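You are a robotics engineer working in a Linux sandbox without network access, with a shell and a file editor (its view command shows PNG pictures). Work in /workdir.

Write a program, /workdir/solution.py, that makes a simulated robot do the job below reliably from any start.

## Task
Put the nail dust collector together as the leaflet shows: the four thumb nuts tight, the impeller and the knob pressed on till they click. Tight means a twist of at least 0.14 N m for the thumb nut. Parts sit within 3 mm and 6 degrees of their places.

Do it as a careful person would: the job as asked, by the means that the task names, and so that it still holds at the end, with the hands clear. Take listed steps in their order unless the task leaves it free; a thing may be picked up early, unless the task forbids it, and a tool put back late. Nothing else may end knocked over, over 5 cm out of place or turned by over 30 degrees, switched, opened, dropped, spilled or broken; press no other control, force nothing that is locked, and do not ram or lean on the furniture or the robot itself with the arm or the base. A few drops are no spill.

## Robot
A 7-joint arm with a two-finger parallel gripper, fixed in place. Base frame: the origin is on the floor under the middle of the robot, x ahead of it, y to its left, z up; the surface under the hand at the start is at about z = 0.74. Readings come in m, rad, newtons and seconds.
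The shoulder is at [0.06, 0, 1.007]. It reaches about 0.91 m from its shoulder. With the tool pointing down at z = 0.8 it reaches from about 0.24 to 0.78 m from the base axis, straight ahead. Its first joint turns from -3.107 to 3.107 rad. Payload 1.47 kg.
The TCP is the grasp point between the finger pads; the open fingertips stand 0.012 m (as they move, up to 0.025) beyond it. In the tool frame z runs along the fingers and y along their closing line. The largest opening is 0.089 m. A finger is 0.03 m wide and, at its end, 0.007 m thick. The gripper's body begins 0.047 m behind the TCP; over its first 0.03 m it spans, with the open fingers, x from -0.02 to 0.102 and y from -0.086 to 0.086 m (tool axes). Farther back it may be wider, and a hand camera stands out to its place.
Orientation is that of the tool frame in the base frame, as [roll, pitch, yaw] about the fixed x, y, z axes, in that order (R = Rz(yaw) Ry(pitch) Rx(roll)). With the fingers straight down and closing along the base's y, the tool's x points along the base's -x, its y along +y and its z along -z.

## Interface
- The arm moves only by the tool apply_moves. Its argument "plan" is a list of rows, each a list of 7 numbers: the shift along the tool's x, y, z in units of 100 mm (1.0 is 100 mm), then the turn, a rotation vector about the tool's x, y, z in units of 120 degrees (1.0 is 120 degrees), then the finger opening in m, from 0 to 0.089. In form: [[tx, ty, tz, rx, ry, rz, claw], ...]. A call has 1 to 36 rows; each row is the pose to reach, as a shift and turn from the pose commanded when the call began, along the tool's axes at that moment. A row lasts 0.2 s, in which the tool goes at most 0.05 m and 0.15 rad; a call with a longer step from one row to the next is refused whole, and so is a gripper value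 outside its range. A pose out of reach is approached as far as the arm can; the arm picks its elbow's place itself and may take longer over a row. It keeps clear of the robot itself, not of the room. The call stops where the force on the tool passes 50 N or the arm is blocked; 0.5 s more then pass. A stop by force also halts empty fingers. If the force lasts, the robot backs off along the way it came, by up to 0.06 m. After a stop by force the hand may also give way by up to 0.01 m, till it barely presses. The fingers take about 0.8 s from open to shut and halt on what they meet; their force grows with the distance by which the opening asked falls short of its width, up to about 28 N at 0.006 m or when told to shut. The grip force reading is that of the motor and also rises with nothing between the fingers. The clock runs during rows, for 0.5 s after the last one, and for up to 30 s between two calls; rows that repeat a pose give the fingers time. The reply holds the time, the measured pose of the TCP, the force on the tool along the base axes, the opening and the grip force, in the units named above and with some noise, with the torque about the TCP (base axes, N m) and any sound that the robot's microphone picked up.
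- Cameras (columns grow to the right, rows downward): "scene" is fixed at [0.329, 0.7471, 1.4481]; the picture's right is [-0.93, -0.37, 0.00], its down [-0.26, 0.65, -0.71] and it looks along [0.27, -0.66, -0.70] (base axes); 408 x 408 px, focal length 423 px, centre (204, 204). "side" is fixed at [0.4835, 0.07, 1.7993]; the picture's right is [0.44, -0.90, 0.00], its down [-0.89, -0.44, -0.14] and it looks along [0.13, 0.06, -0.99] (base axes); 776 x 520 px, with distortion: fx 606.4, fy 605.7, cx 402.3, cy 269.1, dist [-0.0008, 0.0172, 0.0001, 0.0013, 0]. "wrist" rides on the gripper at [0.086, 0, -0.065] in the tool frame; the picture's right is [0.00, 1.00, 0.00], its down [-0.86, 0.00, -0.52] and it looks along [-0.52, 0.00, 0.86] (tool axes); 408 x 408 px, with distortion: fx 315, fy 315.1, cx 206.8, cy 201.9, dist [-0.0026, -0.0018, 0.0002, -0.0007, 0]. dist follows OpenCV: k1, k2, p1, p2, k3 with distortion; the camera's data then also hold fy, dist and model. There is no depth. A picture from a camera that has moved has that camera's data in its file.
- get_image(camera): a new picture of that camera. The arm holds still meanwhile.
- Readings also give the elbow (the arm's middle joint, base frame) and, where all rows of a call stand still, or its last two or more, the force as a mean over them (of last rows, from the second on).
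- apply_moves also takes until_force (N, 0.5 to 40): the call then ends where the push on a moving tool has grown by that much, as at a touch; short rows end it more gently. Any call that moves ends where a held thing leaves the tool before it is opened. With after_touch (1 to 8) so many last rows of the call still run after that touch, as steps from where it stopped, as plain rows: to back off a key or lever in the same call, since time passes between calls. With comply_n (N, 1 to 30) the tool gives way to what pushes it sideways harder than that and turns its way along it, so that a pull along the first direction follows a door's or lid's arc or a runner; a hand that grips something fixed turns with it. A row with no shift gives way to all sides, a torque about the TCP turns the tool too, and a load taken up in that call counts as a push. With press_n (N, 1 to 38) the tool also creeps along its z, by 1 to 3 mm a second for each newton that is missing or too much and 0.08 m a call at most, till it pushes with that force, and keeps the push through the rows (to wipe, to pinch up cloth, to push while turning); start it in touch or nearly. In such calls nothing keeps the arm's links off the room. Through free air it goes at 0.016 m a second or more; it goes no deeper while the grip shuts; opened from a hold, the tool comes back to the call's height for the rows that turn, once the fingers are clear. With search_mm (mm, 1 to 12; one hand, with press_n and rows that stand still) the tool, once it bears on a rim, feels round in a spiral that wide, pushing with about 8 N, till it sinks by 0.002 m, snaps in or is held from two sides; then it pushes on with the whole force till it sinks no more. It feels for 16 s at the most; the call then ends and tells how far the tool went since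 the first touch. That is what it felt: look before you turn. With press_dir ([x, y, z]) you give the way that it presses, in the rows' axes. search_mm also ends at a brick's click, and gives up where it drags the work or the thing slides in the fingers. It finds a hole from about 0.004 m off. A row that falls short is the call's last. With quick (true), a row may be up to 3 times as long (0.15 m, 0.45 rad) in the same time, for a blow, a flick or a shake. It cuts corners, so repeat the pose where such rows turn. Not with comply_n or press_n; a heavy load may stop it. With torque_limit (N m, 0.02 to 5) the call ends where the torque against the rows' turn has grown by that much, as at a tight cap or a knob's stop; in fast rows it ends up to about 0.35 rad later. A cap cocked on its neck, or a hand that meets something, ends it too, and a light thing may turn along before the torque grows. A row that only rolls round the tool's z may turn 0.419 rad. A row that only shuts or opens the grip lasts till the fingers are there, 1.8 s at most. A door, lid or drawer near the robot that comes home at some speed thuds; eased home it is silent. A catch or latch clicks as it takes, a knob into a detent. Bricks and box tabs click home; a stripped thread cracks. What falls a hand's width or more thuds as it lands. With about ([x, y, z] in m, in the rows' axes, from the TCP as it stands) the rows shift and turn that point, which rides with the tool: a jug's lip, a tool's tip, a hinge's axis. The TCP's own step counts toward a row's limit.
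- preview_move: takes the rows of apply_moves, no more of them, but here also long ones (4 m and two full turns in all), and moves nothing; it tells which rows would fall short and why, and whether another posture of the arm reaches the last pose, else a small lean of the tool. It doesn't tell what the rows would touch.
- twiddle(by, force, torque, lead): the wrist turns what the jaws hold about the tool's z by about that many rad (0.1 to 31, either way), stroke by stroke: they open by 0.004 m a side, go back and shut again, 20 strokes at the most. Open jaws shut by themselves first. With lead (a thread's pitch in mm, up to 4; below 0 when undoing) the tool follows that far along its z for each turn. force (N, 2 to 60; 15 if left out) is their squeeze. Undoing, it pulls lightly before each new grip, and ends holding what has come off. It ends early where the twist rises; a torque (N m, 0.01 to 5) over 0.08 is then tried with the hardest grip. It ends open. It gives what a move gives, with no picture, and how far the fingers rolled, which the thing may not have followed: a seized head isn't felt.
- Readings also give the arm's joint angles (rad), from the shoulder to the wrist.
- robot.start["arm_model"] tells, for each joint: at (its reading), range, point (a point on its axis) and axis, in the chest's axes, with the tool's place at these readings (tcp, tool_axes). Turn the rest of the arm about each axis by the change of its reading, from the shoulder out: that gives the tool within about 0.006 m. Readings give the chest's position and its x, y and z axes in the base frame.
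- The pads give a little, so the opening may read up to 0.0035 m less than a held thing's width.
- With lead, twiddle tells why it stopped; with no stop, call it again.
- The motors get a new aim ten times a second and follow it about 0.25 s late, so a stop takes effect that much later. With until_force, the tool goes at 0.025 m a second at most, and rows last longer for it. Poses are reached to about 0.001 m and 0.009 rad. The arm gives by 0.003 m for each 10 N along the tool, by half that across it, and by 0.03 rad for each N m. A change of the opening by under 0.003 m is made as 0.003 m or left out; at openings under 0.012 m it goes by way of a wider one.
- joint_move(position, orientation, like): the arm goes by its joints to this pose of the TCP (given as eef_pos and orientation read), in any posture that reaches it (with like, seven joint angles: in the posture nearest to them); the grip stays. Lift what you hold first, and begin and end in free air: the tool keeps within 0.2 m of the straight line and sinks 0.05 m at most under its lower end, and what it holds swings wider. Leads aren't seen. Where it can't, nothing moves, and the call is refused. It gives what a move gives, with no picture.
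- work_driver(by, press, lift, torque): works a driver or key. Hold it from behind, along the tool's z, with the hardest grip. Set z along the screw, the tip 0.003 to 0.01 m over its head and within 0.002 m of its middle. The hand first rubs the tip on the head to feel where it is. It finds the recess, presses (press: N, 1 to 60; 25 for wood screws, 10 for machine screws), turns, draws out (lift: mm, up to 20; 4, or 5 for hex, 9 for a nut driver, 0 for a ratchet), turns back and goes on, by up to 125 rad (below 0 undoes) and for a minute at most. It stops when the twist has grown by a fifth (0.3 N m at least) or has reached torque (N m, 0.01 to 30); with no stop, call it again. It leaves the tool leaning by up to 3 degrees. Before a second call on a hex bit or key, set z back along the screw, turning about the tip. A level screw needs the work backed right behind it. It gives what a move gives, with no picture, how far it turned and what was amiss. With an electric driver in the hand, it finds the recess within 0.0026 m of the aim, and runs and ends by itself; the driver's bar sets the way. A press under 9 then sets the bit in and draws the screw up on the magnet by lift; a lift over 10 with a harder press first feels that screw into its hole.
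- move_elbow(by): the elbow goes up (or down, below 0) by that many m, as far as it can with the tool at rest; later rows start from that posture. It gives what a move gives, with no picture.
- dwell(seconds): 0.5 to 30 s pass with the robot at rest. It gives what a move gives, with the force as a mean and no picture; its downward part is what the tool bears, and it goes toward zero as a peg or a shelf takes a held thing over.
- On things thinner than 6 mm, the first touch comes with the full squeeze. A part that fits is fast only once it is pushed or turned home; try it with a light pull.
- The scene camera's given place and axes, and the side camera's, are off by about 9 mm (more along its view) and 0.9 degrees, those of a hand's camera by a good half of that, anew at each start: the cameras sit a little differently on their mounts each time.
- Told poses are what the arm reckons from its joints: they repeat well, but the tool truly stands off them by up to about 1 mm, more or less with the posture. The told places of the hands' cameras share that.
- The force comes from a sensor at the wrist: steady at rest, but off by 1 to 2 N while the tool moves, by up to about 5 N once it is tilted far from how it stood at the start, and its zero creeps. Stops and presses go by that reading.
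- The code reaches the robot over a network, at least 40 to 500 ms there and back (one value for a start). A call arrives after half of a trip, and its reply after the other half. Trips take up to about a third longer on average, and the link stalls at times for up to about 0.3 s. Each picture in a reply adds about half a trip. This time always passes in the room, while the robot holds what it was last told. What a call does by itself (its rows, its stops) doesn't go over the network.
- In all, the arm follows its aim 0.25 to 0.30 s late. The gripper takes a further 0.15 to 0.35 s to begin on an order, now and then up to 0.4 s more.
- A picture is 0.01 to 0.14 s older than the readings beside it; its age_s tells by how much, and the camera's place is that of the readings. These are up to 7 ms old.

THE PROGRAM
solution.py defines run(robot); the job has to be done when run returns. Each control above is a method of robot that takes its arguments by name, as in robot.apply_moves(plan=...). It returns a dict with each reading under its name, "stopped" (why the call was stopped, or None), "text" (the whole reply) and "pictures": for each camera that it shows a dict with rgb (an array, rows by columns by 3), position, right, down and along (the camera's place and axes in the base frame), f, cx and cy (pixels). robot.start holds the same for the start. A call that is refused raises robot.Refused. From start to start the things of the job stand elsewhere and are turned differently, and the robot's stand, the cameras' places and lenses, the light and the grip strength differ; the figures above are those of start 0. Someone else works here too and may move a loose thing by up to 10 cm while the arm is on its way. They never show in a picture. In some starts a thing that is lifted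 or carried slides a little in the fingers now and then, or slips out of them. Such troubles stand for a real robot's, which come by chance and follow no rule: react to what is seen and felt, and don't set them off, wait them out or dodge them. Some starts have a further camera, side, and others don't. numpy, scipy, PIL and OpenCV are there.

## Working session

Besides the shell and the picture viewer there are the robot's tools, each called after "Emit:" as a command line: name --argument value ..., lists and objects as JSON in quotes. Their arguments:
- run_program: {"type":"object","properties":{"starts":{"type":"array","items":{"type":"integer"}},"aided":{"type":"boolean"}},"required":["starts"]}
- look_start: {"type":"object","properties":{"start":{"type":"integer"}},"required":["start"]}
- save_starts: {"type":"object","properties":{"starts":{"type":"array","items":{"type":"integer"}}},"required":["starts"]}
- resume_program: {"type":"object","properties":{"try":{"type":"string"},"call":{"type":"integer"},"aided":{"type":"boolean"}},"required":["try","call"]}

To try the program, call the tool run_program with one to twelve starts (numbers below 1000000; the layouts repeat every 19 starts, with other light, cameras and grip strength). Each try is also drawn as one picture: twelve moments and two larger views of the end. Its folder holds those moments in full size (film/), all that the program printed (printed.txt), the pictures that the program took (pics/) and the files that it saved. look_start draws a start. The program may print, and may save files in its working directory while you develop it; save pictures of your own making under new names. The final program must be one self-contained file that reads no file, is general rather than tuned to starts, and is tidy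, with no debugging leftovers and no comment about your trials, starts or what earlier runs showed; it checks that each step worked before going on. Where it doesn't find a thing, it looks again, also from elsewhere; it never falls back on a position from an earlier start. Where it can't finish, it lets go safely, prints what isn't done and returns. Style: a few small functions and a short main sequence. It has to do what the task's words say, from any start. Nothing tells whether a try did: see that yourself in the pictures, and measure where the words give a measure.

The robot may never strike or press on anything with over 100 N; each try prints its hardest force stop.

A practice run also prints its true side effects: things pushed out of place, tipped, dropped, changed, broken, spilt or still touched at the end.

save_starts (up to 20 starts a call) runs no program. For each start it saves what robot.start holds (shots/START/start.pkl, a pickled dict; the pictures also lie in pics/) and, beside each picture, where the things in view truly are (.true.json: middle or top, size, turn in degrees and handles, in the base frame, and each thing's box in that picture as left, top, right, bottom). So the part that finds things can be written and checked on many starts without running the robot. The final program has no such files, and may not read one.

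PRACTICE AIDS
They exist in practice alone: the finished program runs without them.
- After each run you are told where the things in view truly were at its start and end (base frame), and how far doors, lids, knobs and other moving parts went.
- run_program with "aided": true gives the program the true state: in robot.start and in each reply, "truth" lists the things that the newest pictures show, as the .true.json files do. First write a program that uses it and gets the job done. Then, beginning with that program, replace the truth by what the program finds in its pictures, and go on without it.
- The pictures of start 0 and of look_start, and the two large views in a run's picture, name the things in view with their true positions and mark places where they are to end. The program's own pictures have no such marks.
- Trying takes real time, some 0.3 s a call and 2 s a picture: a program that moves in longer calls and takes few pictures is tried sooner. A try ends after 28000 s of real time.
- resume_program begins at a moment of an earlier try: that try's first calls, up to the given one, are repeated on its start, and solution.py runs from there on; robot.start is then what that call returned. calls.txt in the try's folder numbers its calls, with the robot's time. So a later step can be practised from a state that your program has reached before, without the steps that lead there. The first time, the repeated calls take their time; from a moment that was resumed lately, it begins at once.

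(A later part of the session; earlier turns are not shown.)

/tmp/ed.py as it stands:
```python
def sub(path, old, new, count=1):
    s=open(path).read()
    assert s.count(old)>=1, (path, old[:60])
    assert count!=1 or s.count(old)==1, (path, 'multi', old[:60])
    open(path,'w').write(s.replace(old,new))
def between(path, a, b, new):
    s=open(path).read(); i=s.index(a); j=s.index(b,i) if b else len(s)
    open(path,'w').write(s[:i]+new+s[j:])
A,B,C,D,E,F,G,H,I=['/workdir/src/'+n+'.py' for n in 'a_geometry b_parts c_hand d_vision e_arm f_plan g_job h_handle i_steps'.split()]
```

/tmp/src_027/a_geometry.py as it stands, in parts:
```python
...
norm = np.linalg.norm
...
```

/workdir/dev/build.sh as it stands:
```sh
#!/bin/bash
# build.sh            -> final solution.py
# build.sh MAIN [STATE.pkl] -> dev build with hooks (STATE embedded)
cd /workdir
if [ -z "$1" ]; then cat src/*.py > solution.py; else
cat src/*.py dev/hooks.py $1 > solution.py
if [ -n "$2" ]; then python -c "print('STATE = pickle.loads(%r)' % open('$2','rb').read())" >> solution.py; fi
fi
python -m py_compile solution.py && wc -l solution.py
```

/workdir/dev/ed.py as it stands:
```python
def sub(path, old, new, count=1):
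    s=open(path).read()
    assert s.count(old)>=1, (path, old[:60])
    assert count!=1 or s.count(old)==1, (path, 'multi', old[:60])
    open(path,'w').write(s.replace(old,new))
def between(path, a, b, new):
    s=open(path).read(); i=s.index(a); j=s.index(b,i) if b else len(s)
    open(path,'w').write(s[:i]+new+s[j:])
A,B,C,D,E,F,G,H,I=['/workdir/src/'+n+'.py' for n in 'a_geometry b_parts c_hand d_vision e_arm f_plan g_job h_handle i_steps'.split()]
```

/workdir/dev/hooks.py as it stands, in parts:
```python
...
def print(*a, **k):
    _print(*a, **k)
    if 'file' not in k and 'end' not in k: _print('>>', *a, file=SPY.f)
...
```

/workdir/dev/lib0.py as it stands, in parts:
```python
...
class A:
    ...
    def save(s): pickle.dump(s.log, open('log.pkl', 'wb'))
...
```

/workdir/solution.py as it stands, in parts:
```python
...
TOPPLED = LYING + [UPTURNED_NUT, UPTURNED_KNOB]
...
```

```bash
cd /workdir; dev/build.sh; awk 'length>125{print FILENAME": "FNR": "length}' src/*.py | head; python -m pyflakes solution.py 2>&1 | head; grep -n "open(\|pickle\|truth\|start [0-9]\|trial" solution.py | head
```

```text
1455 solution.py
src/d_vision.py: 266: 128
python3.13: No module named pyflakes
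470:            trials = draws * scale
471:            columns = np.clip((trials @ shifts.T - reach[0]) * 2 + 0.5, 0, len(reach) - 1).astype(int)
472:            step = trials[np.argmax(near[rows, columns].mean(axis=1) - 0.004 * ((state + trials) ** 2).sum(axis=1))]
```

```bash
cd /workdir; sed -n 262,268p src/d_vision.py; (timeout 500 python dev/t_plan.py 0 2 3 5 9 12 14 18 > /tmp/p1.txt 2>&1 &) ; timeout 500 python dev/t_fetch.py 0 1 2 3 5 9 12 14 18 2>&1 | cut -c1-420 | head -20; sleep 20; cat /tmp/p1.txt | cut -c1-300 | head -20
```

```text
        middle = apply(where, 0.85 * kind.face * UP)
        return [(Part(way, pose(middle, yaw * DEG, lean * DEG) @ pose(-UP * way.height / 2)),
                 (2, 2, 3, give, give, 12 if way.period else give))
                for way in [kind] + TOPPLED if way.upright is kind
                for lean, give in ((0, 0), (0, 8), (28, 8), (-28, 8)) for yaw in range(0, 360 if lean or way.period else 1, 30)]
    slopes = [sloping_pose(kind, views, board_tones, where @ nudge([0, 0, 0, x, y, 0]))
              for x, y in ((0, 0), (1, 0), (-1, 0), (0, 1), (0, -1))]
0 pick cover h0 lean10 at[0.722, 0.35] y-100 rate11.6 | OK 0s
1 pick cover h1 lean32 at[0.626, 0.62] y-7 rate11.4 | OK 0s
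2 pick cover h8 lean46 at[0.778, 0.537] y-90 rate11.1 | drag [0.692, 0.511] | pick cover h0 lean25 at[0.692, 0.511] y-90 rate11.5 | OK 6s
3 pick cover h6 lean39 at[0.743, 0.523] y180 rate11.0 | put [0.568, 0.437] y-90 | pick cover h0 lean0 at[0.568, 0.437] y-90 rate11.6 | OK 7s
5 pick cover h2 lean18 at[0.72, 0.42] y79 rate11.5 | put [0.608, 0.397] y0 | pick cover h3 lean0 at[0.608, 0.397] y0 rate11.6 | OK 5s
9 pick cover h5 lean32 at[0.746, 0.49] y83 rate11.4 | put [0.588, 0.447] y180 | pick cover h0 lean0 at[0.588, 0.447] y180 rate10.9 | OK 3s
12 pick cover h0 lean0 at[0.649, 0.348] y-94 rate11.6 | OK 0s
14 pick cover h5 lean32 at[0.74, 0.508] y98 rate10.8 | put [0.588, 0.457] y180 | pick cover h0 lean0 at[0.588, 0.457] y180 rate10.9 | OK 3s
18 pick cover h0 lean18 at[0.628, 0.537] y-90 rate11.5 | OK 0s
0:  sle:10 sle:0 sle:0 sle:0 fan:0/h3 thu:10[10,150] thu:0[0,150] thu:0[0,150] thu:0[0,150] imp:0 cov:10 fil:0 gri:0 kno:0 9
2:  sle:32 sle:10 sle:25 sle:18 fan:32 thu:32[39,70] thu:10[10,150] thu:25[32,90] thu:18[32,130] imp:18 cov:FAIL fil:25 gri:25 kno:10 13
3:  sle:10 sle:0 sle:10 sle:0 fan:10/h2 thu:18[25,130] thu:0[0,150] thu:10[10,150] thu:0[0,150] imp:10 cov:FAIL fil:10 gri:0 kno:0 6
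5:  sle:18 sle:0 sle:10 sle:0 fan:10/h2 thu:18[25,130] thu:0[0,150] thu:10[10,150] thu:0[0,150] imp:0 cov:FAIL fil:10 gri:0 kno:0 7
9:  sle:18 sle:0 sle:10 sle:0 fan:18/h1 thu:18[32,120] thu:0[0,150] thu:10[18,140] thu:0[0,150] imp:10 cov:FAIL fil:10 gri:10 kno:0 9
```

```bash
cd /workdir; python - <<'EOF'
exec(open('/workdir/dev/ed.py').read())
sub(D,'''                for way in [kind] + TOPPLED if way.upright is kind
                for lean, give in ((0, 0), (0, 8), (28, 8), (-28, 8)) for yaw in range(0, 360 if lean or way.period else 1, 30)]''',
'''                for way in [kind] + TOPPLED if way.upright is kind
                for lean, give in ((0, 0), (0, 8), (28, 8), (-28, 8))
                for yaw in range(0, 360 if lean or way.period else 1, 30)]''')
EOF
dev/build.sh; cp solution.py dev/plain_029.py; rm -rf /tmp/src_029; cp -r src /tmp/src_029; python -c "import solution; print('ok')"; df -h /workdir | tail -1
```

```text
1456 solution.py
ok
/dev/vda        252G  7.5G   74G  10% /
```

Emit:
run_program --starts '[400,401,402,403,404,405,406,407,408,409,410,411]' --aided false

```text
start 400: the program ran to its end; ended at 2117 s after 624 calls; force stops 0; side effects: none; picture: runs/029_start400/film.png
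truly, at the start (base frame, m): damper sleeve middle [0.45, 0.386, 0.754], turned 121.0 degrees; damper sleeve middle [0.488, 0.342, 0.754], turned -90.0 degrees; damper sleeve middle [0.488, 0.297, 0.754], turned -90.0 degrees; damper sleeve middle [0.488, 0.252, 0.754], turned -90.0 degrees; fan frame middle [0.435, 0.6, 0.76], turned -95.0 degrees; collector cover middle [0.626, 0.62, 0.799], turned -7.0 degrees; pleated filter middle [0.681, 0.069, 0.758], turned 109.0 degrees; intake grille middle [0.472, 0.055, 0.758], turned -111.0 degrees; thumb nut middle [0.542, 0.461, 0.754], turned 160.0 degrees; thumb nut middle [0.551, 0.163, 0.754], turned 156.0 degrees; thumb nut middle [0.446, 0.343, 0.754], turned -154.0 degrees; thumb nut middle [0.591, 0.46, 0.754], turned 67.0 degrees; impeller middle [0.443, 0.457, 0.761], turned -90.0 degrees; speed knob middle [0.458, 0.187, 0.756], turned -90.0 degrees; collector work board middle [0.553, 0.302, 0.744], turned -90.0 degrees; collector base middle [0.618, 0.302, 0.782], turned -90.0 degrees
truly, at the end (base frame, m): damper sleeve middle [0.574, 0.359, 0.774], turned 76.0 degrees; damper sleeve middle [0.656, 0.36, 0.774], turned -73.0 degrees; damper sleeve middle [0.576, 0.277, 0.774], turned -38.0 degrees; damper sleeve middle [0.658, 0.278, 0.774], turned -74.0 degrees; fan frame middle [0.615, 0.318, 0.792], turned -89.0 degrees; collector cover middle [0.616, 0.3, 0.811], turned -89.0 degrees; pleated filter middle [0.616, 0.318, 0.834], turned 91.0 degrees; intake grille middle [0.616, 0.317, 0.854], turned -89.0 degrees; thumb nut middle [0.657, 0.36, 0.811], turned 176.0 degrees; thumb nut middle [0.576, 0.277, 0.811], turned 157.0 degrees; thumb nut middle [0.575, 0.359, 0.811], turned -177.0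 degrees; thumb nut middle [0.658, 0.278, 0.811], turned 66.0 degrees; impeller middle [0.615, 0.318, 0.802], turned -104.0 degrees; speed knob middle [0.587, 0.23, 0.862], turned -49.0 degrees; collector work board middle [0.553, 0.302, 0.744], turned -90.0 degrees; collector base middle [0.617, 0.301, 0.782], turned -89.0 degrees
Setback: the arm was stopped: stopped in row 9: the held thing left the tool; the commanded pose is now the measured one.
Setback: the cover does not sit right.
Setback: the cover does not go on.
Setback: the filter does not come up.
The dust collector is put together.

start 401: the program ran to its end; ended at 1452 s after 449 calls; force stops 0; side effects: none; picture: runs/029_start401/film.png
truly, at the start (base frame, m): damper sleeve middle [0.631, 0.374, 0.754], turned 79.0 degrees; damper sleeve middle [0.638, 0.342, 0.754], turned -90.0 degrees; damper sleeve middle [0.642, 0.208, 0.754], turned -87.0 degrees; damper sleeve middle [0.638, 0.252, 0.754], turned -90.0 degrees; fan frame middle [0.614, 0.622, 0.76], turned -48.0 degrees; collector cover middle [0.778, 0.537, 0.799], turned -90.0 degrees; pleated filter middle [0.761, 0.072, 0.758], turned 118.0 degrees; intake grille middle [0.575, 0.057, 0.758], turned -5.0 degrees; thumb nut middle [0.583, 0.387, 0.754], turned -90.0 degrees; thumb nut middle [0.583, 0.342, 0.754], turned -90.0 degrees; thumb nut middle [0.583, 0.297, 0.754], turned -90.0 degrees; thumb nut middle [0.587, 0.159, 0.754], turned 123.0 degrees; impeller middle [0.593, 0.457, 0.761], turned -90.0 degrees; speed knob middle [0.632, 0.162, 0.756], turned -134.0 degrees
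truly, at the end (base frame, m): damper sleeve middle [0.727, 0.364, 0.774], turned 123.0 degrees; damper sleeve middle [0.811, 0.364, 0.774], turned -150.0 degrees; damper sleeve middle [0.809, 0.281, 0.774], turned -14.0 degrees; damper sleeve middle [0.727, 0.281, 0.774], turned -45.0 degrees; fan frame middle [0.768, 0.323, 0.792], turned -90.0 degrees; collector cover middle [0.768, 0.305, 0.811], turned -91.0 degrees; pleated filter middle [0.768, 0.323, 0.834], turned 89.0 degrees; intake grille middle [0.768, 0.324, 0.854], turned -91.0 degrees; thumb nut middle [0.809, 0.281, 0.811], turned 166.0 degrees; thumb nut middle [0.81, 0.363, 0.811], turned 176.0 degrees; thumb nut middle [0.727, 0.282, 0.811], turned -161.0 degrees; thumb nut middle [0.728, 0.364, 0.811], turned 6.0 degrees; impeller middle [0.768, 0.323, 0.802], turned -135.0 degrees; speed knob middle [0.737, 0.235, 0.862], turned -74.0 degrees; collector work board middle [0.705, 0.303, 0.744], turned -90.0 degrees; collector base middle [0.769, 0.305, 0.782], turned -91.0 degrees
The dust collector is put together.

start 402: the program ran to its end; ended at 1516 s after 462 calls; force stops 0; side effects: none; picture: runs/029_start402/film.png
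truly, at the start (base frame, m): damper sleeve middle [0.588, 0.287, 0.754], turned -90.0 degrees; damper sleeve middle [0.588, 0.242, 0.754], turned -90.0 degrees; damper sleeve middle [0.588, 0.186, 0.754], turned -134.0 degrees; damper sleeve middle [0.574, 0.143, 0.754], turned -155.0 degrees; fan frame middle [0.54, 0.551, 0.76], turned 94.0 degrees; collector cover middle [0.743, 0.522, 0.798], turned 180.0 degrees; pleated filter middle [0.759, -0.059, 0.758], turned -176.0 degrees; intake grille middle [0.561, -0.06, 0.758], turned 78.0 degrees; thumb nut middle [0.533, 0.287, 0.754], turned -90.0 degrees; thumb nut middle [0.533, 0.242, 0.754], turned -90.0 degrees; thumb nut middle [0.554, 0.053, 0.754], turned -67.0 degrees; thumb nut middle [0.611, 0.067, 0.754], turned -4.0 degrees; impeller middle [0.71, 0.367, 0.761], turned -140.0 degrees; speed knob middle [0.751, 0.066, 0.756], turned -144.0 degrees
truly, at the end (base frame, m): damper sleeve middle [0.677, 0.262, 0.774], turned -91.0 degrees; damper sleeve middle [0.759, 0.262, 0.774], turned -31.0 degrees; damper sleeve middle [0.675, 0.181, 0.774], turned 149.0 degrees; damper sleeve middle [0.757, 0.179, 0.774], turned 128.0 degrees; fan frame middle [0.718, 0.221, 0.792], turned 89.0 degrees; collector cover middle [0.716, 0.202, 0.811], turned -91.0 degrees; pleated filter middle [0.717, 0.22, 0.834], turned -92.0 degrees; intake grille middle [0.717, 0.22, 0.854], turned 89.0 degrees; thumb nut middle [0.677, 0.263, 0.811], turned -101.0 degrees; thumb nut middle [0.759, 0.261, 0.811], turned -22.0 degrees; thumb nut middle [0.757, 0.179, 0.811], turned -170.0 degrees; thumb nut middle [0.675, 0.181, 0.811], turned 1.0 degrees; impeller middle [0.718, 0.221, 0.802], turned 174.0 degrees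; speed knob middle [0.685, 0.133, 0.862], turned -38.0 degrees; collector work board middle [0.653, 0.202, 0.744], turned -90.0 degrees; collector base middle [0.717, 0.203, 0.782], turned -91.0 degrees
Setback: the sleeve does not sit right.
Setback: the filter does not sit right.
Setback: the knob does not sit right.
The dust collector is put together.

start 403: the program ran to its end; ended at 1359 s after 411 calls; force stops 0; side effects: none; picture: runs/029_start403/film.png
truly, at the start (base frame, m): damper sleeve middle [0.538, 0.237, 0.754], turned -90.0 degrees; damper sleeve middle [0.538, 0.192, 0.754], turned -90.0 degrees; damper sleeve middle [0.549, 0.063, 0.754], turned -134.0 degrees; damper sleeve middle [0.538, 0.102, 0.754], turned -90.0 degrees; fan frame middle [0.48, 0.475, 0.76], turned 73.0 degrees; collector cover middle [0.678, 0.387, 0.799], turned -90.0 degrees; pleated filter middle [0.688, -0.083, 0.758], turned -90.0 degrees; intake grille middle [0.518, -0.068, 0.758], turned 6.0 degrees; thumb nut middle [0.561, 0.317, 0.754], turned -35.0 degrees; thumb nut middle [0.483, 0.192, 0.754], turned -90.0 degrees; thumb nut middle [0.483, 0.147, 0.754], turned -90.0 degrees; thumb nut middle [0.483, 0.102, 0.754], turned -90.0 degrees; impeller middle [0.493, 0.307, 0.761], turned -90.0 degrees; speed knob middle [0.508, 0.037, 0.756], turned -90.0 degrees; collector work board middle [0.603, 0.152, 0.744], turned -90.0 degrees
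truly, at the end (base frame, m): damper sleeve middle [0.627, 0.212, 0.774], turned -75.0 degrees; damper sleeve middle [0.708, 0.211, 0.774], turned -90.0 degrees; damper sleeve middle [0.709, 0.129, 0.774], turned -90.0 degrees; damper sleeve middle [0.627, 0.129, 0.774], turned -148.0 degrees; fan frame middle [0.668, 0.17, 0.792], turned 0.0 degrees; collector cover middle [0.668, 0.153, 0.811], turned -90.0 degrees; pleated filter middle [0.668, 0.171, 0.834], turned -90.0 degrees; intake grille middle [0.668, 0.171, 0.854], turned 90.0 degrees; thumb nut middle [0.709, 0.212, 0.811], turned 141.0 degrees; thumb nut middle [0.627, 0.211, 0.811], turned -116.0 degrees; thumb nut middle [0.627, 0.129, 0.811], turned -141.0 degrees; thumb nut middle [0.709, 0.13, 0.811], turned -104.0 degrees; impeller middle [0.668, 0.17, 0.802], turned -121.0 degrees; speed knob middle [0.638, 0.083, 0.862], turned -61.0 degrees; collector work board middle [0.603, 0.152, 0.744], turned -90.0 degrees; collector base middle [0.668, 0.152, 0.782], turned -90.0 degrees
The dust collector is put together.

start 404: the program ran to its end; ended at 1419 s after 435 calls; force stops 0; side effects: none; picture: runs/029_start404/film.png
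truly, at the start (base frame, m): damper sleeve middle [0.588, 0.287, 0.754], turned -90.0 degrees; damper sleeve middle [0.588, 0.242, 0.754], turned -90.0 degrees; damper sleeve middle [0.588, 0.197, 0.754], turned -90.0 degrees; damper sleeve middle [0.588, 0.152, 0.754], turned -90.0 degrees; fan frame middle [0.549, 0.546, 0.76], turned 89.0 degrees; collector cover middle [0.72, 0.42, 0.799], turned 79.0 degrees; pleated filter middle [0.76, -0.045, 0.758], turned -42.0 degrees; intake grille middle [0.577, -0.058, 0.758], turned -14.0 degrees; thumb nut middle [0.533, 0.287, 0.754], turned -90.0 degrees; thumb nut middle [0.533, 0.242, 0.754], turned -90.0 degrees; thumb nut middle [0.606, 0.07, 0.754], turned 141.0 degrees; thumb nut middle [0.531, 0.176, 0.754], turned -90.0 degrees; impeller middle [0.543, 0.357, 0.761], turned -90.0 degrees; speed knob middle [0.558, 0.087, 0.756], turned -90.0 degrees; collector work board middle [0.653, 0.202, 0.744], turned -90.0 degrees; collector base middle [0.718, 0.202, 0.782], turned -90.0 degrees
truly, at the end (base frame, m): damper sleeve middle [0.679, 0.263, 0.774], turned -61.0 degrees; damper sleeve middle [0.762, 0.261, 0.774], turned -5.0 degrees; damper sleeve middle [0.679, 0.181, 0.774], turned -173.0 degrees; damper sleeve middle [0.76, 0.18, 0.774], turned -1.0 degrees; fan frame middle [0.719, 0.221, 0.792], turned 89.0 degrees; collector cover middle [0.719, 0.204, 0.811], turned -91.0 degrees; pleated filter middle [0.719, 0.222, 0.834], turned -91.0 degrees; intake grille middle [0.72, 0.222, 0.854], turned -91.0 degrees; thumb nut middle [0.68, 0.263, 0.811], turned -132.0 degrees; thumb nut middle [0.762, 0.262, 0.811], turned -31.0 degrees; thumb nut middle [0.678, 0.181, 0.811], turned 141.0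 degrees; thumb nut middle [0.76, 0.18, 0.811], turned 150.0 degrees; impeller middle [0.719, 0.221, 0.802], turned -135.0 degrees; speed knob middle [0.688, 0.134, 0.862], turned -61.0 degrees; collector work board middle [0.654, 0.202, 0.744], turned -90.0 degrees; collector base middle [0.72, 0.203, 0.782], turned -91.0 degrees
Setback: the arm was stopped: stopped in row 1: the held thing left the tool; the commanded pose is now the measured one.
The dust collector is put together.

start 405: the program ran to its end; ended at 1328 s after 390 calls; force stops 0; side effects: none; picture: runs/029_start405/film.png
truly, at the start (base frame, m): damper sleeve middle [0.566, 0.243, 0.754], turned 24.0 degrees; damper sleeve middle [0.588, 0.192, 0.754], turned -90.0 degrees; damper sleeve middle [0.588, 0.147, 0.754], turned -90.0 degrees; damper sleeve middle [0.588, 0.102, 0.754], turned -90.0 degrees; fan frame middle [0.557, 0.498, 0.76], turned -8.0 degrees; collector cover middle [0.709, 0.424, 0.799], turned 92.0 degrees; pleated filter middle [0.76, -0.125, 0.758], turned 89.0 degrees; intake grille middle [0.547, -0.096, 0.758], turned 9.0 degrees; thumb nut middle [0.528, 0.198, 0.754], turned -94.0 degrees; thumb nut middle [0.735, 0.011, 0.754], turned -120.0 degrees; thumb nut middle [0.71, 0.282, 0.754], turned 114.0 degrees; thumb nut middle [0.645, 0.003, 0.754], turned 86.0 degrees; impeller middle [0.556, 0.319, 0.761], turned 17.0 degrees; speed knob middle [0.545, 0.099, 0.756], turned 72.0 degrees; collector work board middle [0.653, 0.152, 0.744], turned -90.0 degrees
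truly, at the end (base frame, m): damper sleeve middle [0.673, 0.212, 0.774], turned 24.0 degrees; damper sleeve middle [0.756, 0.211, 0.774], turned -15.0 degrees; damper sleeve middle [0.674, 0.129, 0.774], turned -149.0 degrees; damper sleeve middle [0.756, 0.129, 0.774], turned -74.0 degrees; fan frame middle [0.715, 0.17, 0.792], turned -90.0 degrees; collector cover middle [0.715, 0.153, 0.811], turned -90.0 degrees; pleated filter middle [0.715, 0.171, 0.834], turned 90.0 degrees; intake grille middle [0.715, 0.17, 0.854], turned 90.0 degrees; thumb nut middle [0.673, 0.211, 0.811], turned -121.0 degrees; thumb nut middle [0.756, 0.13, 0.811], turned -108.0 degrees; thumb nut middle [0.755, 0.212, 0.811], turned 25.0 degrees; thumb nut middle [0.674, 0.129, 0.811], turned 96.0 degrees; impeller middle [0.715, 0.17, 0.802], turned -43.0 degrees; speed knob middle [0.684, 0.083, 0.862], turned 25.0 degrees; collector work board middle [0.654, 0.152, 0.744], turned -90.0 degrees; collector base middle [0.715, 0.153, 0.782], turned -90.0 degrees
The dust collector is put together.

start 406: the program ran to its end; ended at 1443 s after 438 calls; force stops 0; side effects: none; picture: runs/029_start406/film.png
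truly, at the start (base frame, m): damper sleeve middle [0.562, 0.227, 0.754], turned -89.0 degrees; damper sleeve middle [0.504, 0.17, 0.754], turned 52.0 degrees; damper sleeve middle [0.544, 0.161, 0.754], turned 46.0 degrees; damper sleeve middle [0.506, 0.227, 0.754], turned -29.0 degrees; fan frame middle [0.48, 0.422, 0.76], turned 172.0 degrees; collector cover middle [0.678, 0.387, 0.799], turned -90.0 degrees; pleated filter middle [0.688, -0.083, 0.758], turned -90.0 degrees; intake grille middle [0.487, -0.108, 0.758], turned 126.0 degrees; thumb nut middle [0.566, 0.321, 0.754], turned 153.0 degrees; thumb nut middle [0.624, 0.021, 0.754], turned -16.0 degrees; thumb nut middle [0.491, 0.07, 0.754], turned -16.0 degrees; thumb nut middle [0.562, 0.016, 0.754], turned -143.0 degrees; impeller middle [0.493, 0.307, 0.761], turned -90.0 degrees; speed knob middle [0.513, 0.012, 0.756], turned -69.0 degrees; collector work board middle [0.603, 0.152, 0.744], turned -90.0 degrees
truly, at the end (base frame, m): damper sleeve middle [0.703, 0.212, 0.774], turned -74.0 degrees; damper sleeve middle [0.704, 0.131, 0.774], turned 85.0 degrees; damper sleeve middle [0.623, 0.129, 0.774], turned -12.0 degrees; damper sleeve middle [0.621, 0.212, 0.774], turned -30.0 degrees; fan frame middle [0.663, 0.171, 0.792], turned -179.0 degrees; collector cover middle [0.663, 0.152, 0.811], turned -90.0 degrees; pleated filter middle [0.663, 0.17, 0.834], turned -90.0 degrees; intake grille middle [0.663, 0.171, 0.854], turned 90.0 degrees; thumb nut middle [0.704, 0.212, 0.811], turned -20.0 degrees; thumb nut middle [0.622, 0.129, 0.811], turned -5.0 degrees; thumb nut middle [0.622, 0.211, 0.811], turned -28.0 degrees; thumb nut middle [0.704, 0.13, 0.811], turned -138.0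 degrees; impeller middle [0.663, 0.171, 0.802], turned -124.0 degrees; speed knob middle [0.633, 0.082, 0.862], turned -53.0 degrees; collector work board middle [0.603, 0.153, 0.744], turned -90.0 degrees; collector base middle [0.663, 0.153, 0.782], turned -89.0 degrees
Setback: the sleeve has slipped out.
Setback: the thumb nut was not gripped.
The dust collector is put together.

start 407: the program ran to its end; ended at 1358 s after 412 calls; force stops 0; side effects: none; picture: runs/029_start407/film.png
truly, at the start (base frame, m): damper sleeve middle [0.488, 0.287, 0.754], turned -90.0 degrees; damper sleeve middle [0.496, 0.121, 0.754], turned 104.0 degrees; damper sleeve middle [0.463, 0.177, 0.754], turned -123.0 degrees; damper sleeve middle [0.45, 0.14, 0.754], turned -122.0 degrees; fan frame middle [0.442, 0.547, 0.76], turned 163.0 degrees; collector cover middle [0.628, 0.437, 0.799], turned -90.0 degrees; pleated filter middle [0.681, -0.035, 0.758], turned 83.0 degrees; intake grille middle [0.427, -0.04, 0.758], turned 71.0 degrees; thumb nut middle [0.433, 0.287, 0.754], turned -90.0 degrees; thumb nut middle [0.453, 0.081, 0.754], turned -170.0 degrees; thumb nut middle [0.496, 0.077, 0.754], turned 106.0 degrees; thumb nut middle [0.435, 0.221, 0.754], turned -136.0 degrees; impeller middle [0.443, 0.357, 0.761], turned -90.0 degrees; speed knob middle [0.612, 0.074, 0.756], turned -4.0 degrees; collector work board middle [0.553, 0.202, 0.744], turned -90.0 degrees; collector base middle [0.618, 0.202, 0.782], turned -90.0 degrees
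truly, at the end (base frame, m): damper sleeve middle [0.657, 0.262, 0.774], turned -60.0 degrees; damper sleeve middle [0.575, 0.179, 0.774], turned 49.0 degrees; damper sleeve middle [0.658, 0.179, 0.774], turned -107.0 degrees; damper sleeve middle [0.574, 0.261, 0.774], turned -106.0 degrees; fan frame middle [0.616, 0.221, 0.792], turned 91.0 degrees; collector cover middle [0.616, 0.203, 0.811], turned -90.0 degrees; pleated filter middle [0.617, 0.221, 0.834], turned 90.0 degrees; intake grille middle [0.617, 0.221, 0.854], turned 90.0 degrees; thumb nut middle [0.575, 0.261, 0.811], turned -129.0 degrees; thumb nut middle [0.658, 0.18, 0.811], turned -175.0 degrees; thumb nut middle [0.576, 0.179, 0.811], turned 96.0 degrees; thumb nut middle [0.657, 0.262, 0.811], turned -141.0 degrees; impeller middle [0.616, 0.221, 0.802], turned -119.0 degrees; speed knob middle [0.586, 0.132, 0.862], turned 103.0 degrees; collector work board middle [0.553, 0.202, 0.744], turned -90.0 degrees; collector base middle [0.616, 0.202, 0.782], turned -89.0 degrees
Setback: the arm was stopped: stopped in row 17: the held thing left the tool; the commanded pose is now the measured one.
The dust collector is put together.

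start 408: the program ran to its end; ended at 1335 s after 414 calls; force stops 0; side effects: none; picture: runs/029_start408/film.png
truly, at the start (base frame, m): damper sleeve middle [0.588, 0.337, 0.754], turned -90.0 degrees; damper sleeve middle [0.588, 0.292, 0.754], turned -90.0 degrees; damper sleeve middle [0.588, 0.247, 0.754], turned -90.0 degrees; damper sleeve middle [0.555, 0.297, 0.754], turned -3.0 degrees; fan frame middle [0.564, 0.571, 0.76], turned -154.0 degrees; collector cover middle [0.746, 0.49, 0.799], turned 83.0 degrees; pleated filter middle [0.738, 0.017, 0.758], turned -90.0 degrees; intake grille middle [0.557, -0.007, 0.758], turned 0.0 degrees; thumb nut middle [0.533, 0.337, 0.754], turned -90.0 degrees; thumb nut middle [0.552, 0.101, 0.754], turned 8.0 degrees; thumb nut middle [0.533, 0.247, 0.754], turned -90.0 degrees; thumb nut middle [0.663, 0.114, 0.754], turned 13.0 degrees; impeller middle [0.577, 0.414, 0.761], turned -111.0 degrees; speed knob middle [0.748, 0.121, 0.756], turned -165.0 degrees; collector work board middle [0.653, 0.252, 0.744], turned -90.0 degrees; collector base middle [0.718, 0.252, 0.782], turned -90.0 degrees
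truly, at the end (base frame, m): damper sleeve middle [0.758, 0.229, 0.774], turned -46.0 degrees; damper sleeve middle [0.758, 0.311, 0.774], turned -26.0 degrees; damper sleeve middle [0.675, 0.23, 0.774], turned -166.0 degrees; damper sleeve middle [0.678, 0.313, 0.774], turned 3.0 degrees; fan frame middle [0.717, 0.271, 0.792], turned 179.0 degrees; collector cover middle [0.716, 0.252, 0.811], turned -91.0 degrees; pleated filter middle [0.716, 0.27, 0.834], turned -91.0 degrees; intake grille middle [0.717, 0.27, 0.854], turned -91.0 degrees; thumb nut middle [0.677, 0.313, 0.811], turned -98.0 degrees; thumb nut middle [0.757, 0.229, 0.811], turned 88.0 degrees; thumb nut middle [0.675, 0.231, 0.811], turned -117.0 degrees; thumb nut middle [0.759, 0.311, 0.811], turned -45.0 degrees; impeller middle [0.717, 0.271, 0.802], turned -127.0 degrees; speed knob middle [0.685, 0.183, 0.862], turned -61.0 degrees; collector work board middle [0.653, 0.252, 0.744], turned -90.0 degrees; collector base middle [0.717, 0.253, 0.782], turned -91.0 degrees
The dust collector is put together.

start 409: the program ran to its end; ended at 1414 s after 433 calls; force stops 0; side effects: none; picture: runs/029_start409/film.png
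truly, at the start (base frame, m): damper sleeve middle [0.527, 0.168, 0.754], turned 174.0 degrees; damper sleeve middle [0.525, 0.05, 0.754], turned 10.0 degrees; damper sleeve middle [0.538, 0.097, 0.754], turned -90.0 degrees; damper sleeve middle [0.561, 0.008, 0.754], turned 141.0 degrees; fan frame middle [0.485, 0.458, 0.76], turned 96.0 degrees; collector cover middle [0.658, 0.426, 0.799], turned -171.0 degrees; pleated filter middle [0.688, -0.133, 0.758], turned -90.0 degrees; intake grille middle [0.523, -0.133, 0.758], turned -90.0 degrees; thumb nut middle [0.483, 0.187, 0.754], turned -90.0 degrees; thumb nut middle [0.492, 0.102, 0.754], turned 96.0 degrees; thumb nut middle [0.489, -0.003, 0.754], turned 109.0 degrees; thumb nut middle [0.609, 0.235, 0.754], turned -16.0 degrees; impeller middle [0.493, 0.257, 0.761], turned -90.0 degrees; speed knob middle [0.532, -0.033, 0.756], turned 79.0 degrees; collector work board middle [0.603, 0.102, 0.744], turned -90.0 degrees; collector base middle [0.668, 0.102, 0.782], turned -90.0 degrees
truly, at the end (base frame, m): damper sleeve middle [0.705, 0.164, 0.774], turned 173.0 degrees; damper sleeve middle [0.622, 0.163, 0.774], turned 22.0 degrees; damper sleeve middle [0.623, 0.081, 0.774], turned -149.0 degrees; damper sleeve middle [0.705, 0.081, 0.774], turned -180.0 degrees; fan frame middle [0.664, 0.122, 0.792], turned 0.0 degrees; collector cover middle [0.663, 0.104, 0.811], turned -90.0 degrees; pleated filter middle [0.664, 0.123, 0.834], turned -90.0 degrees; intake grille middle [0.664, 0.123, 0.854], turned -90.0 degrees; thumb nut middle [0.623, 0.163, 0.811], turned -143.0 degrees; thumb nut middle [0.623, 0.081, 0.811], turned 82.0 degrees; thumb nut middle [0.705, 0.081, 0.811], turned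 106.0 degrees; thumb nut middle [0.705, 0.163, 0.811], turned -52.0 degrees; impeller middle [0.664, 0.122, 0.802], turned -90.0 degrees; speed knob middle [0.633, 0.034, 0.862], turned 81.0 degrees; collector work board middle [0.605, 0.103, 0.744], turned -90.0 degrees; collector base middle [0.664, 0.104, 0.782], turned -90.0 degrees
Setback: the arm was stopped: stopped in row 5: the held thing left the tool; the commanded pose is now the measured one.
The dust collector is put together.

start 410: the program ran to its end; ended at 1336 s after 388 calls; force stops 0; side effects: none; picture: runs/029_start410/film.png
truly, at the start (base frame, m): damper sleeve middle [0.488, 0.337, 0.754], turned -90.0 degrees; damper sleeve middle [0.478, 0.304, 0.754], turned 149.0 degrees; damper sleeve middle [0.488, 0.247, 0.754], turned -90.0 degrees; damper sleeve middle [0.497, 0.164, 0.754], turned -158.0 degrees; fan frame middle [0.456, 0.599, 0.76], turned -15.0 degrees; collector cover middle [0.633, 0.504, 0.799], turned -179.0 degrees; pleated filter middle [0.656, -0.004, 0.758], turned -10.0 degrees; intake grille middle [0.473, 0.017, 0.758], turned -90.0 degrees; thumb nut middle [0.453, 0.352, 0.754], turned 164.0 degrees; thumb nut middle [0.433, 0.292, 0.754], turned -90.0 degrees; thumb nut middle [0.433, 0.247, 0.754], turned -90.0 degrees; thumb nut middle [0.47, 0.117, 0.754], turned -69.0 degrees; impeller middle [0.456, 0.442, 0.761], turned 12.0 degrees; speed knob middle [0.447, 0.16, 0.756], turned 30.0 degrees; collector work board middle [0.553, 0.252, 0.744], turned -90.0 degrees; collector base middle [0.618, 0.252, 0.782], turned -90.0 degrees
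truly, at the end (base frame, m): damper sleeve middle [0.657, 0.311, 0.774], turned -150.0 degrees; damper sleeve middle [0.575, 0.31, 0.774], turned 149.0 degrees; damper sleeve middle [0.576, 0.228, 0.774], turned -31.0 degrees; damper sleeve middle [0.658, 0.228, 0.774], turned -136.0 degrees; fan frame middle [0.617, 0.269, 0.792], turned -89.0 degrees; collector cover middle [0.616, 0.252, 0.811], turned -90.0 degrees; pleated filter middle [0.616, 0.27, 0.834], turned -90.0 degrees; intake grille middle [0.617, 0.27, 0.854], turned -90.0 degrees; thumb nut middle [0.657, 0.311, 0.811], turned 129.0 degrees; thumb nut middle [0.575, 0.31, 0.811], turned -116.0 degrees; thumb nut middle [0.576, 0.228, 0.811], turned -126.0 degrees; thumb nut middle [0.658, 0.229, 0.811], turned -86.0 degrees; impeller middle [0.617, 0.269, 0.802], turned -32.0 degrees; speed knob middle [0.586, 0.181, 0.862], turned -15.0 degrees; collector work board middle [0.554, 0.253, 0.744], turned -90.0 degrees; collector base middle [0.617, 0.252, 0.782], turned -90.0 degrees
The dust collector is put together.

start 411: the program ran to its end; ended at 1238 s after 372 calls; force stops 0; side effects: none; picture: runs/029_start411/film.png
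truly, at the start (base frame, m): damper sleeve middle [0.496, 0.097, 0.754], turned 144.0 degrees; damper sleeve middle [0.517, 0.188, 0.754], turned -1.0 degrees; damper sleeve middle [0.481, 0.136, 0.754], turned -91.0 degrees; damper sleeve middle [0.488, 0.052, 0.754], turned -90.0 degrees; fan frame middle [0.458, 0.377, 0.76], turned -90.0 degrees; collector cover middle [0.649, 0.348, 0.799], turned -94.0 degrees; pleated filter middle [0.638, -0.133, 0.758], turned -90.0 degrees; intake grille middle [0.478, -0.153, 0.758], turned -97.0 degrees; thumb nut middle [0.433, 0.187, 0.754], turned -90.0 degrees; thumb nut middle [0.433, 0.142, 0.754], turned -90.0 degrees; thumb nut middle [0.528, -0.048, 0.754], turned -40.0 degrees; thumb nut middle [0.445, 0.045, 0.754], turned 174.0 degrees; impeller middle [0.443, 0.257, 0.761], turned -90.0 degrees; speed knob middle [0.581, -0.028, 0.756], turned -20.0 degrees
truly, at the end (base frame, m): damper sleeve middle [0.573, 0.078, 0.774], turned 85.0 degrees; damper sleeve middle [0.655, 0.16, 0.774], turned 14.0 degrees; damper sleeve middle [0.573, 0.16, 0.774], turned -86.0 degrees; damper sleeve middle [0.655, 0.08, 0.774], turned -44.0 degrees; fan frame middle [0.614, 0.12, 0.792], turned -90.0 degrees; collector cover middle [0.613, 0.101, 0.811], turned -90.0 degrees; pleated filter middle [0.614, 0.119, 0.834], turned -90.0 degrees; intake grille middle [0.614, 0.119, 0.854], turned -90.0 degrees; thumb nut middle [0.573, 0.16, 0.811], turned -143.0 degrees; thumb nut middle [0.655, 0.161, 0.811], turned -139.0 degrees; thumb nut middle [0.573, 0.078, 0.811], turned -41.0 degrees; thumb nut middle [0.655, 0.079, 0.811], turned 173.0 degrees; impeller middle [0.614, 0.12, 0.802], turned -104.0 degrees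; speed knob middle [0.584, 0.031, 0.862], turned 71.0 degrees; collector work board middle [0.554, 0.102, 0.744], turned -90.0 degrees; collector base middle [0.614, 0.102, 0.782], turned -90.0 degrees
The dust collector is put together.
```

```bash
cd /workdir; cmp solution.py dev/plain_029.py && echo same; ls runs/029_start400 | head -20; ls runs/029_start400/film | head -20; for s in 400 402 406; do echo == $s; cat runs/029_start$s/printed.txt | head -10; done; head -5 runs/029_start400/calls.txt | cut -c1-300
```

```text
same
calls.txt
film
film.png
pics
printed.txt
solution.py
00_0s.png
01_70s.png
02_144s.png
03_203s.png
04_329s.png
05_463s.png
06_736s.png
07_1014s.png
08_1260s.png
09_1478s.png
10_1823s.png
11_2117s.png
== 400
Setback: the arm was stopped: stopped in row 9: the held thing left the tool; the commanded pose is now the measured one.
Setback: the cover does not sit right.
Setback: the cover does not go on.
Setback: the filter does not come up.
The dust collector is put together.
== 402
Setback: the sleeve does not sit right.
Setback: the filter does not sit right.
Setback: the knob does not sit right.
The dust collector is put together.
== 406
Setback: the sleeve has slipped out.
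Setback: the thumb nut was not gripped.
The dust collector is put together.
1 3.8 s joint_move
2 6.9 s apply_moves
3 7.2 s get_image
4 12.2 s apply_moves
5 12.5 s get_image
```

View /workdir/runs/029_start400/film.png

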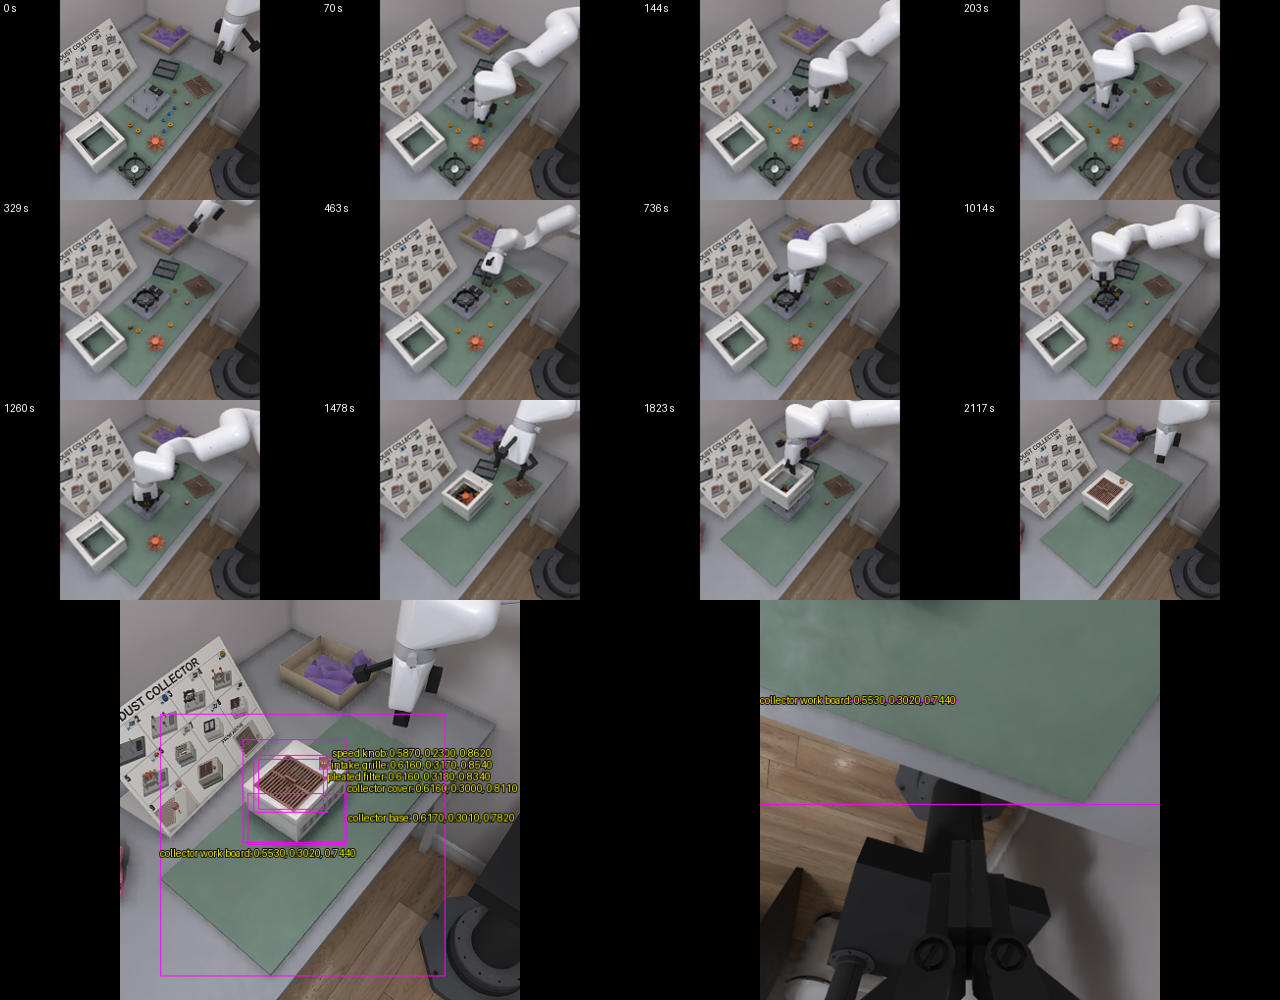

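```bash
cd /workdir; cat > /tmp/chk.py <<'EOF'
import numpy as np
# per start: base(x,y,yaw) sleeves frame(x,y,z,yaw) cover filter grille nuts impeller knob   (mm, as told after the run)
R={
400:dict(b=(617,301,-89),s=[(574,359,774),(656,360,774),(576,277,774),(658,278,774)],f=(615,318,792,-89),c=(616,300,811,-89),l=(616,318,834,91),g=(616,317,854,-89),n=[(657,360,811),(576,277,811),(575,359,811),(658,278,811)],i=(615,318,802),k=(587,230,862)),
401:dict(b=(769,305,-91),s=[(727,364,774),(811,364,774),(809,281,774),(727,281,774)],f=(768,323,792,-90),c=(768,305,811,-91),l=(768,323,834,89),g=(768,324,854,-91),n=[(809,281,811),(810,363,811),(727,282,811),(728,364,811)],i=(768,323,802),k=(737,235,862)),
402:dict(b=(717,203,-91),s=[(677,262,774),(759,262,774),(675,181,774),(757,179,774)],f=(718,221,792,89),c=(716,202,811,-91),l=(717,220,834,-92),g=(717,220,854,89),n=[(677,263,811),(759,261,811),(757,179,811),(675,181,811)],i=(718,221,802),k=(685,133,862)),
403:dict(b=(668,152,-90),s=[(627,212,774),(708,211,774),(709,129,774),(627,129,774)],f=(668,170,792,0),c=(668,153,811,-90),l=(668,171,834,-90),g=(668,171,854,90),n=[(709,212,811),(627,211,811),(627,129,811),(709,130,811)],i=(668,170,802),k=(638,83,862)),
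404:dict(b=(720,203,-91),s=[(679,263,774),(762,261,774),(679,181,774),(760,180,774)],f=(719,221,792,89),c=(719,204,811,-91),l=(719,222,834,-91),g=(720,222,854,-91),n=[(680,263,811),(762,262,811),(678,181,811),(760,180,811)],i=(719,221,802),k=(688,134,862)),
405:dict(b=(715,153,-90),s=[(673,212,774),(756,211,774),(674,129,774),(756,129,774)],f=(715,170,792,-90),c=(715,153,811,-90),l=(715,171,834,90),g=(715,170,854,90),n=[(673,211,811),(756,130,811),(755,212,811),(674,129,811)],i=(715,170,802),k=(684,83,862)),
406:dict(b=(663,153,-89),s=[(703,212,774),(704,131,774),(623,129,774),(621,212,774)],f=(663,171,792,-179),c=(663,152,811,-90),l=(663,170,834,-90),g=(663,171,854,90),n=[(704,212,811),(622,129,811),(622,211,811),(704,130,811)],i=(663,171,802),k=(633,82,862)),
407:dict(b=(616,202,-89),s=[(657,262,774),(575,179,774),(658,179,774),(574,261,774)],f=(616,221,792,91),c=(616,203,811,-90),l=(617,221,834,90),g=(617,221,854,90),n=[(575,261,811),(658,180,811),(576,179,811),(657,262,811)],i=(616,221,802),k=(586,132,862)),
408:dict(b=(717,253,-91),s=[(758,229,774),(758,311,774),(675,230,774),(678,313,774)],f=(717,271,792,179),c=(716,252,811,-91),l=(716,270,834,-91),g=(717,270,854,-91),n=[(677,313,811),(757,229,811),(675,231,811),(759,311,811)],i=(717,271,802),k=(685,183,862)),
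409:dict(b=(664,104,-90),s=[(705,164,774),(622,163,774),(623,81,774),(705,81,774)],f=(664,122,792,0),c=(663,104,811,-90),l=(664,123,834,-90),g=(664,123,854,-90),n=[(623,163,811),(623,81,811),(705,81,811),(705,163,811)],i=(664,122,802),k=(633,34,862)),
410:dict(b=(617,252,-90),s=[(657,311,774),(575,310,774),(576,228,774),(658,228,774)],f=(617,269,792,-89),c=(616,252,811,-90),l=(616,270,834,-90),g=(617,270,854,-90),n=[(657,311,811),(575,310,811),(576,228,811),(658,229,811)],i=(617,269,802),k=(586,181,862)),
411:dict(b=(614,102,-90),s=[(573,78,774),(655,160,774),(573,160,774),(655,80,774)],f=(614,120,792,-90),c=(613,101,811,-90),l=(614,119,834,-90),g=(614,119,854,-90),n=[(573,160,811),(655,161,811),(573,78,811),(655,79,811)],i=(614,120,802),k=(584,31,862)),
}
ST=[(-18+a*41.25,b*41.25) for a in(-1,1) for b in(-1,1)]
wrap=lambda a,p:(a+p/2)%p-p/2
for s,r in R.items():
    x,y,t=r['b']; c,sn=np.cos(np.radians(t)),np.sin(np.radians(t))
    W=lambda u,v,z:np.array([x+c*u-sn*v,y+sn*u+c*v,z]); e={}
    for key,z in(('s',774),('n',811)):
        e[key]=max(min(np.linalg.norm(W(*q,z)-p) for p in r[key]) for q in ST)
    for key,q in dict(f=(-18,0,792),c=(0,0,811),l=(-18,0,834),g=(-18,0,854),i=(-18,0,802),k=(70,-30,862)).items():
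        e[key]=np.linalg.norm(W(*q)-r[key][:3])
    a=max(abs(wrap(r[k][3]-t,p)) for k,p in dict(f=90,c=360,l=180,g=180).items())
    print(s,' '.join(f'{k}{v:.1f}' for k,v in e.items()),'max %.1f mm'%max(e.values()),'turn %.0f deg'%a)
EOF
python /tmp/chk.py; rm -f v/a.png; python - <<'EOF'
from PIL import Image, ImageDraw
import glob
ims=[]
for s in range(400,412):
    f=sorted(glob.glob(f'/workdir/runs/029_start{s}/film/*.png'))[-1]
    im=Image.open(f).convert('RGB').resize((380,380)); ImageDraw.Draw(im).text((4,4),str(s),fill=(255,255,0)); ims.append(im)
out=Image.new('RGB',(4*380,3*380))
for k,im in enumerate(ims): out.paste(im,(k%4*380,k//4*380))
out.save('/workdir/v/a.png')
EOF
```

```text
400 s1.5 n1.0 f2.0 c1.4 l1.2 g2.1 i2.0 k1.3 max 2.1 mm turn 0 deg
401 s2.0 n1.4 f1.3 c1.0 l1.3 g1.7 i1.3 k0.9 max 2.0 mm turn 1 deg
402 s1.0 n0.8 f0.7 c1.4 l1.0 g1.0 i0.7 k0.9 max 1.4 mm turn 1 deg
403 s1.3 n1.3 f0.0 c1.0 l1.0 g1.0 i0.0 k1.0 max 1.3 mm turn 0 deg
404 s1.3 n1.3 f1.3 c1.4 l1.7 g1.1 i1.3 k0.9 max 1.7 mm turn 0 deg
405 s1.3 n1.5 f1.0 c0.0 l0.0 g1.0 i1.0 k1.0 max 1.5 mm turn 0 deg
406 s1.0 n1.4 f0.3 c1.0 l1.0 g0.3 i0.3 k1.3 max 1.4 mm turn 1 deg
407 s1.0 n1.4 f1.1 c1.0 l1.7 g1.7 i1.1 k1.3 max 1.7 mm turn 1 deg
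408 s1.4 n0.8 f0.3 c1.4 l1.6 g1.0 i0.3 k0.9 max 1.6 mm turn 0 deg
409 s0.8 n0.4 f0.0 c1.0 l1.0 g1.0 i0.0 k1.0 max 1.0 mm turn 0 deg
410 s1.5 n1.5 f1.0 c1.0 l1.0 g0.0 i1.0 k1.4 max 1.5 mm turn 1 deg
411 s1.3 n1.3 f0.0 c1.4 l1.0 g1.0 i0.0 k1.0 max 1.4 mm turn 0 deg
```

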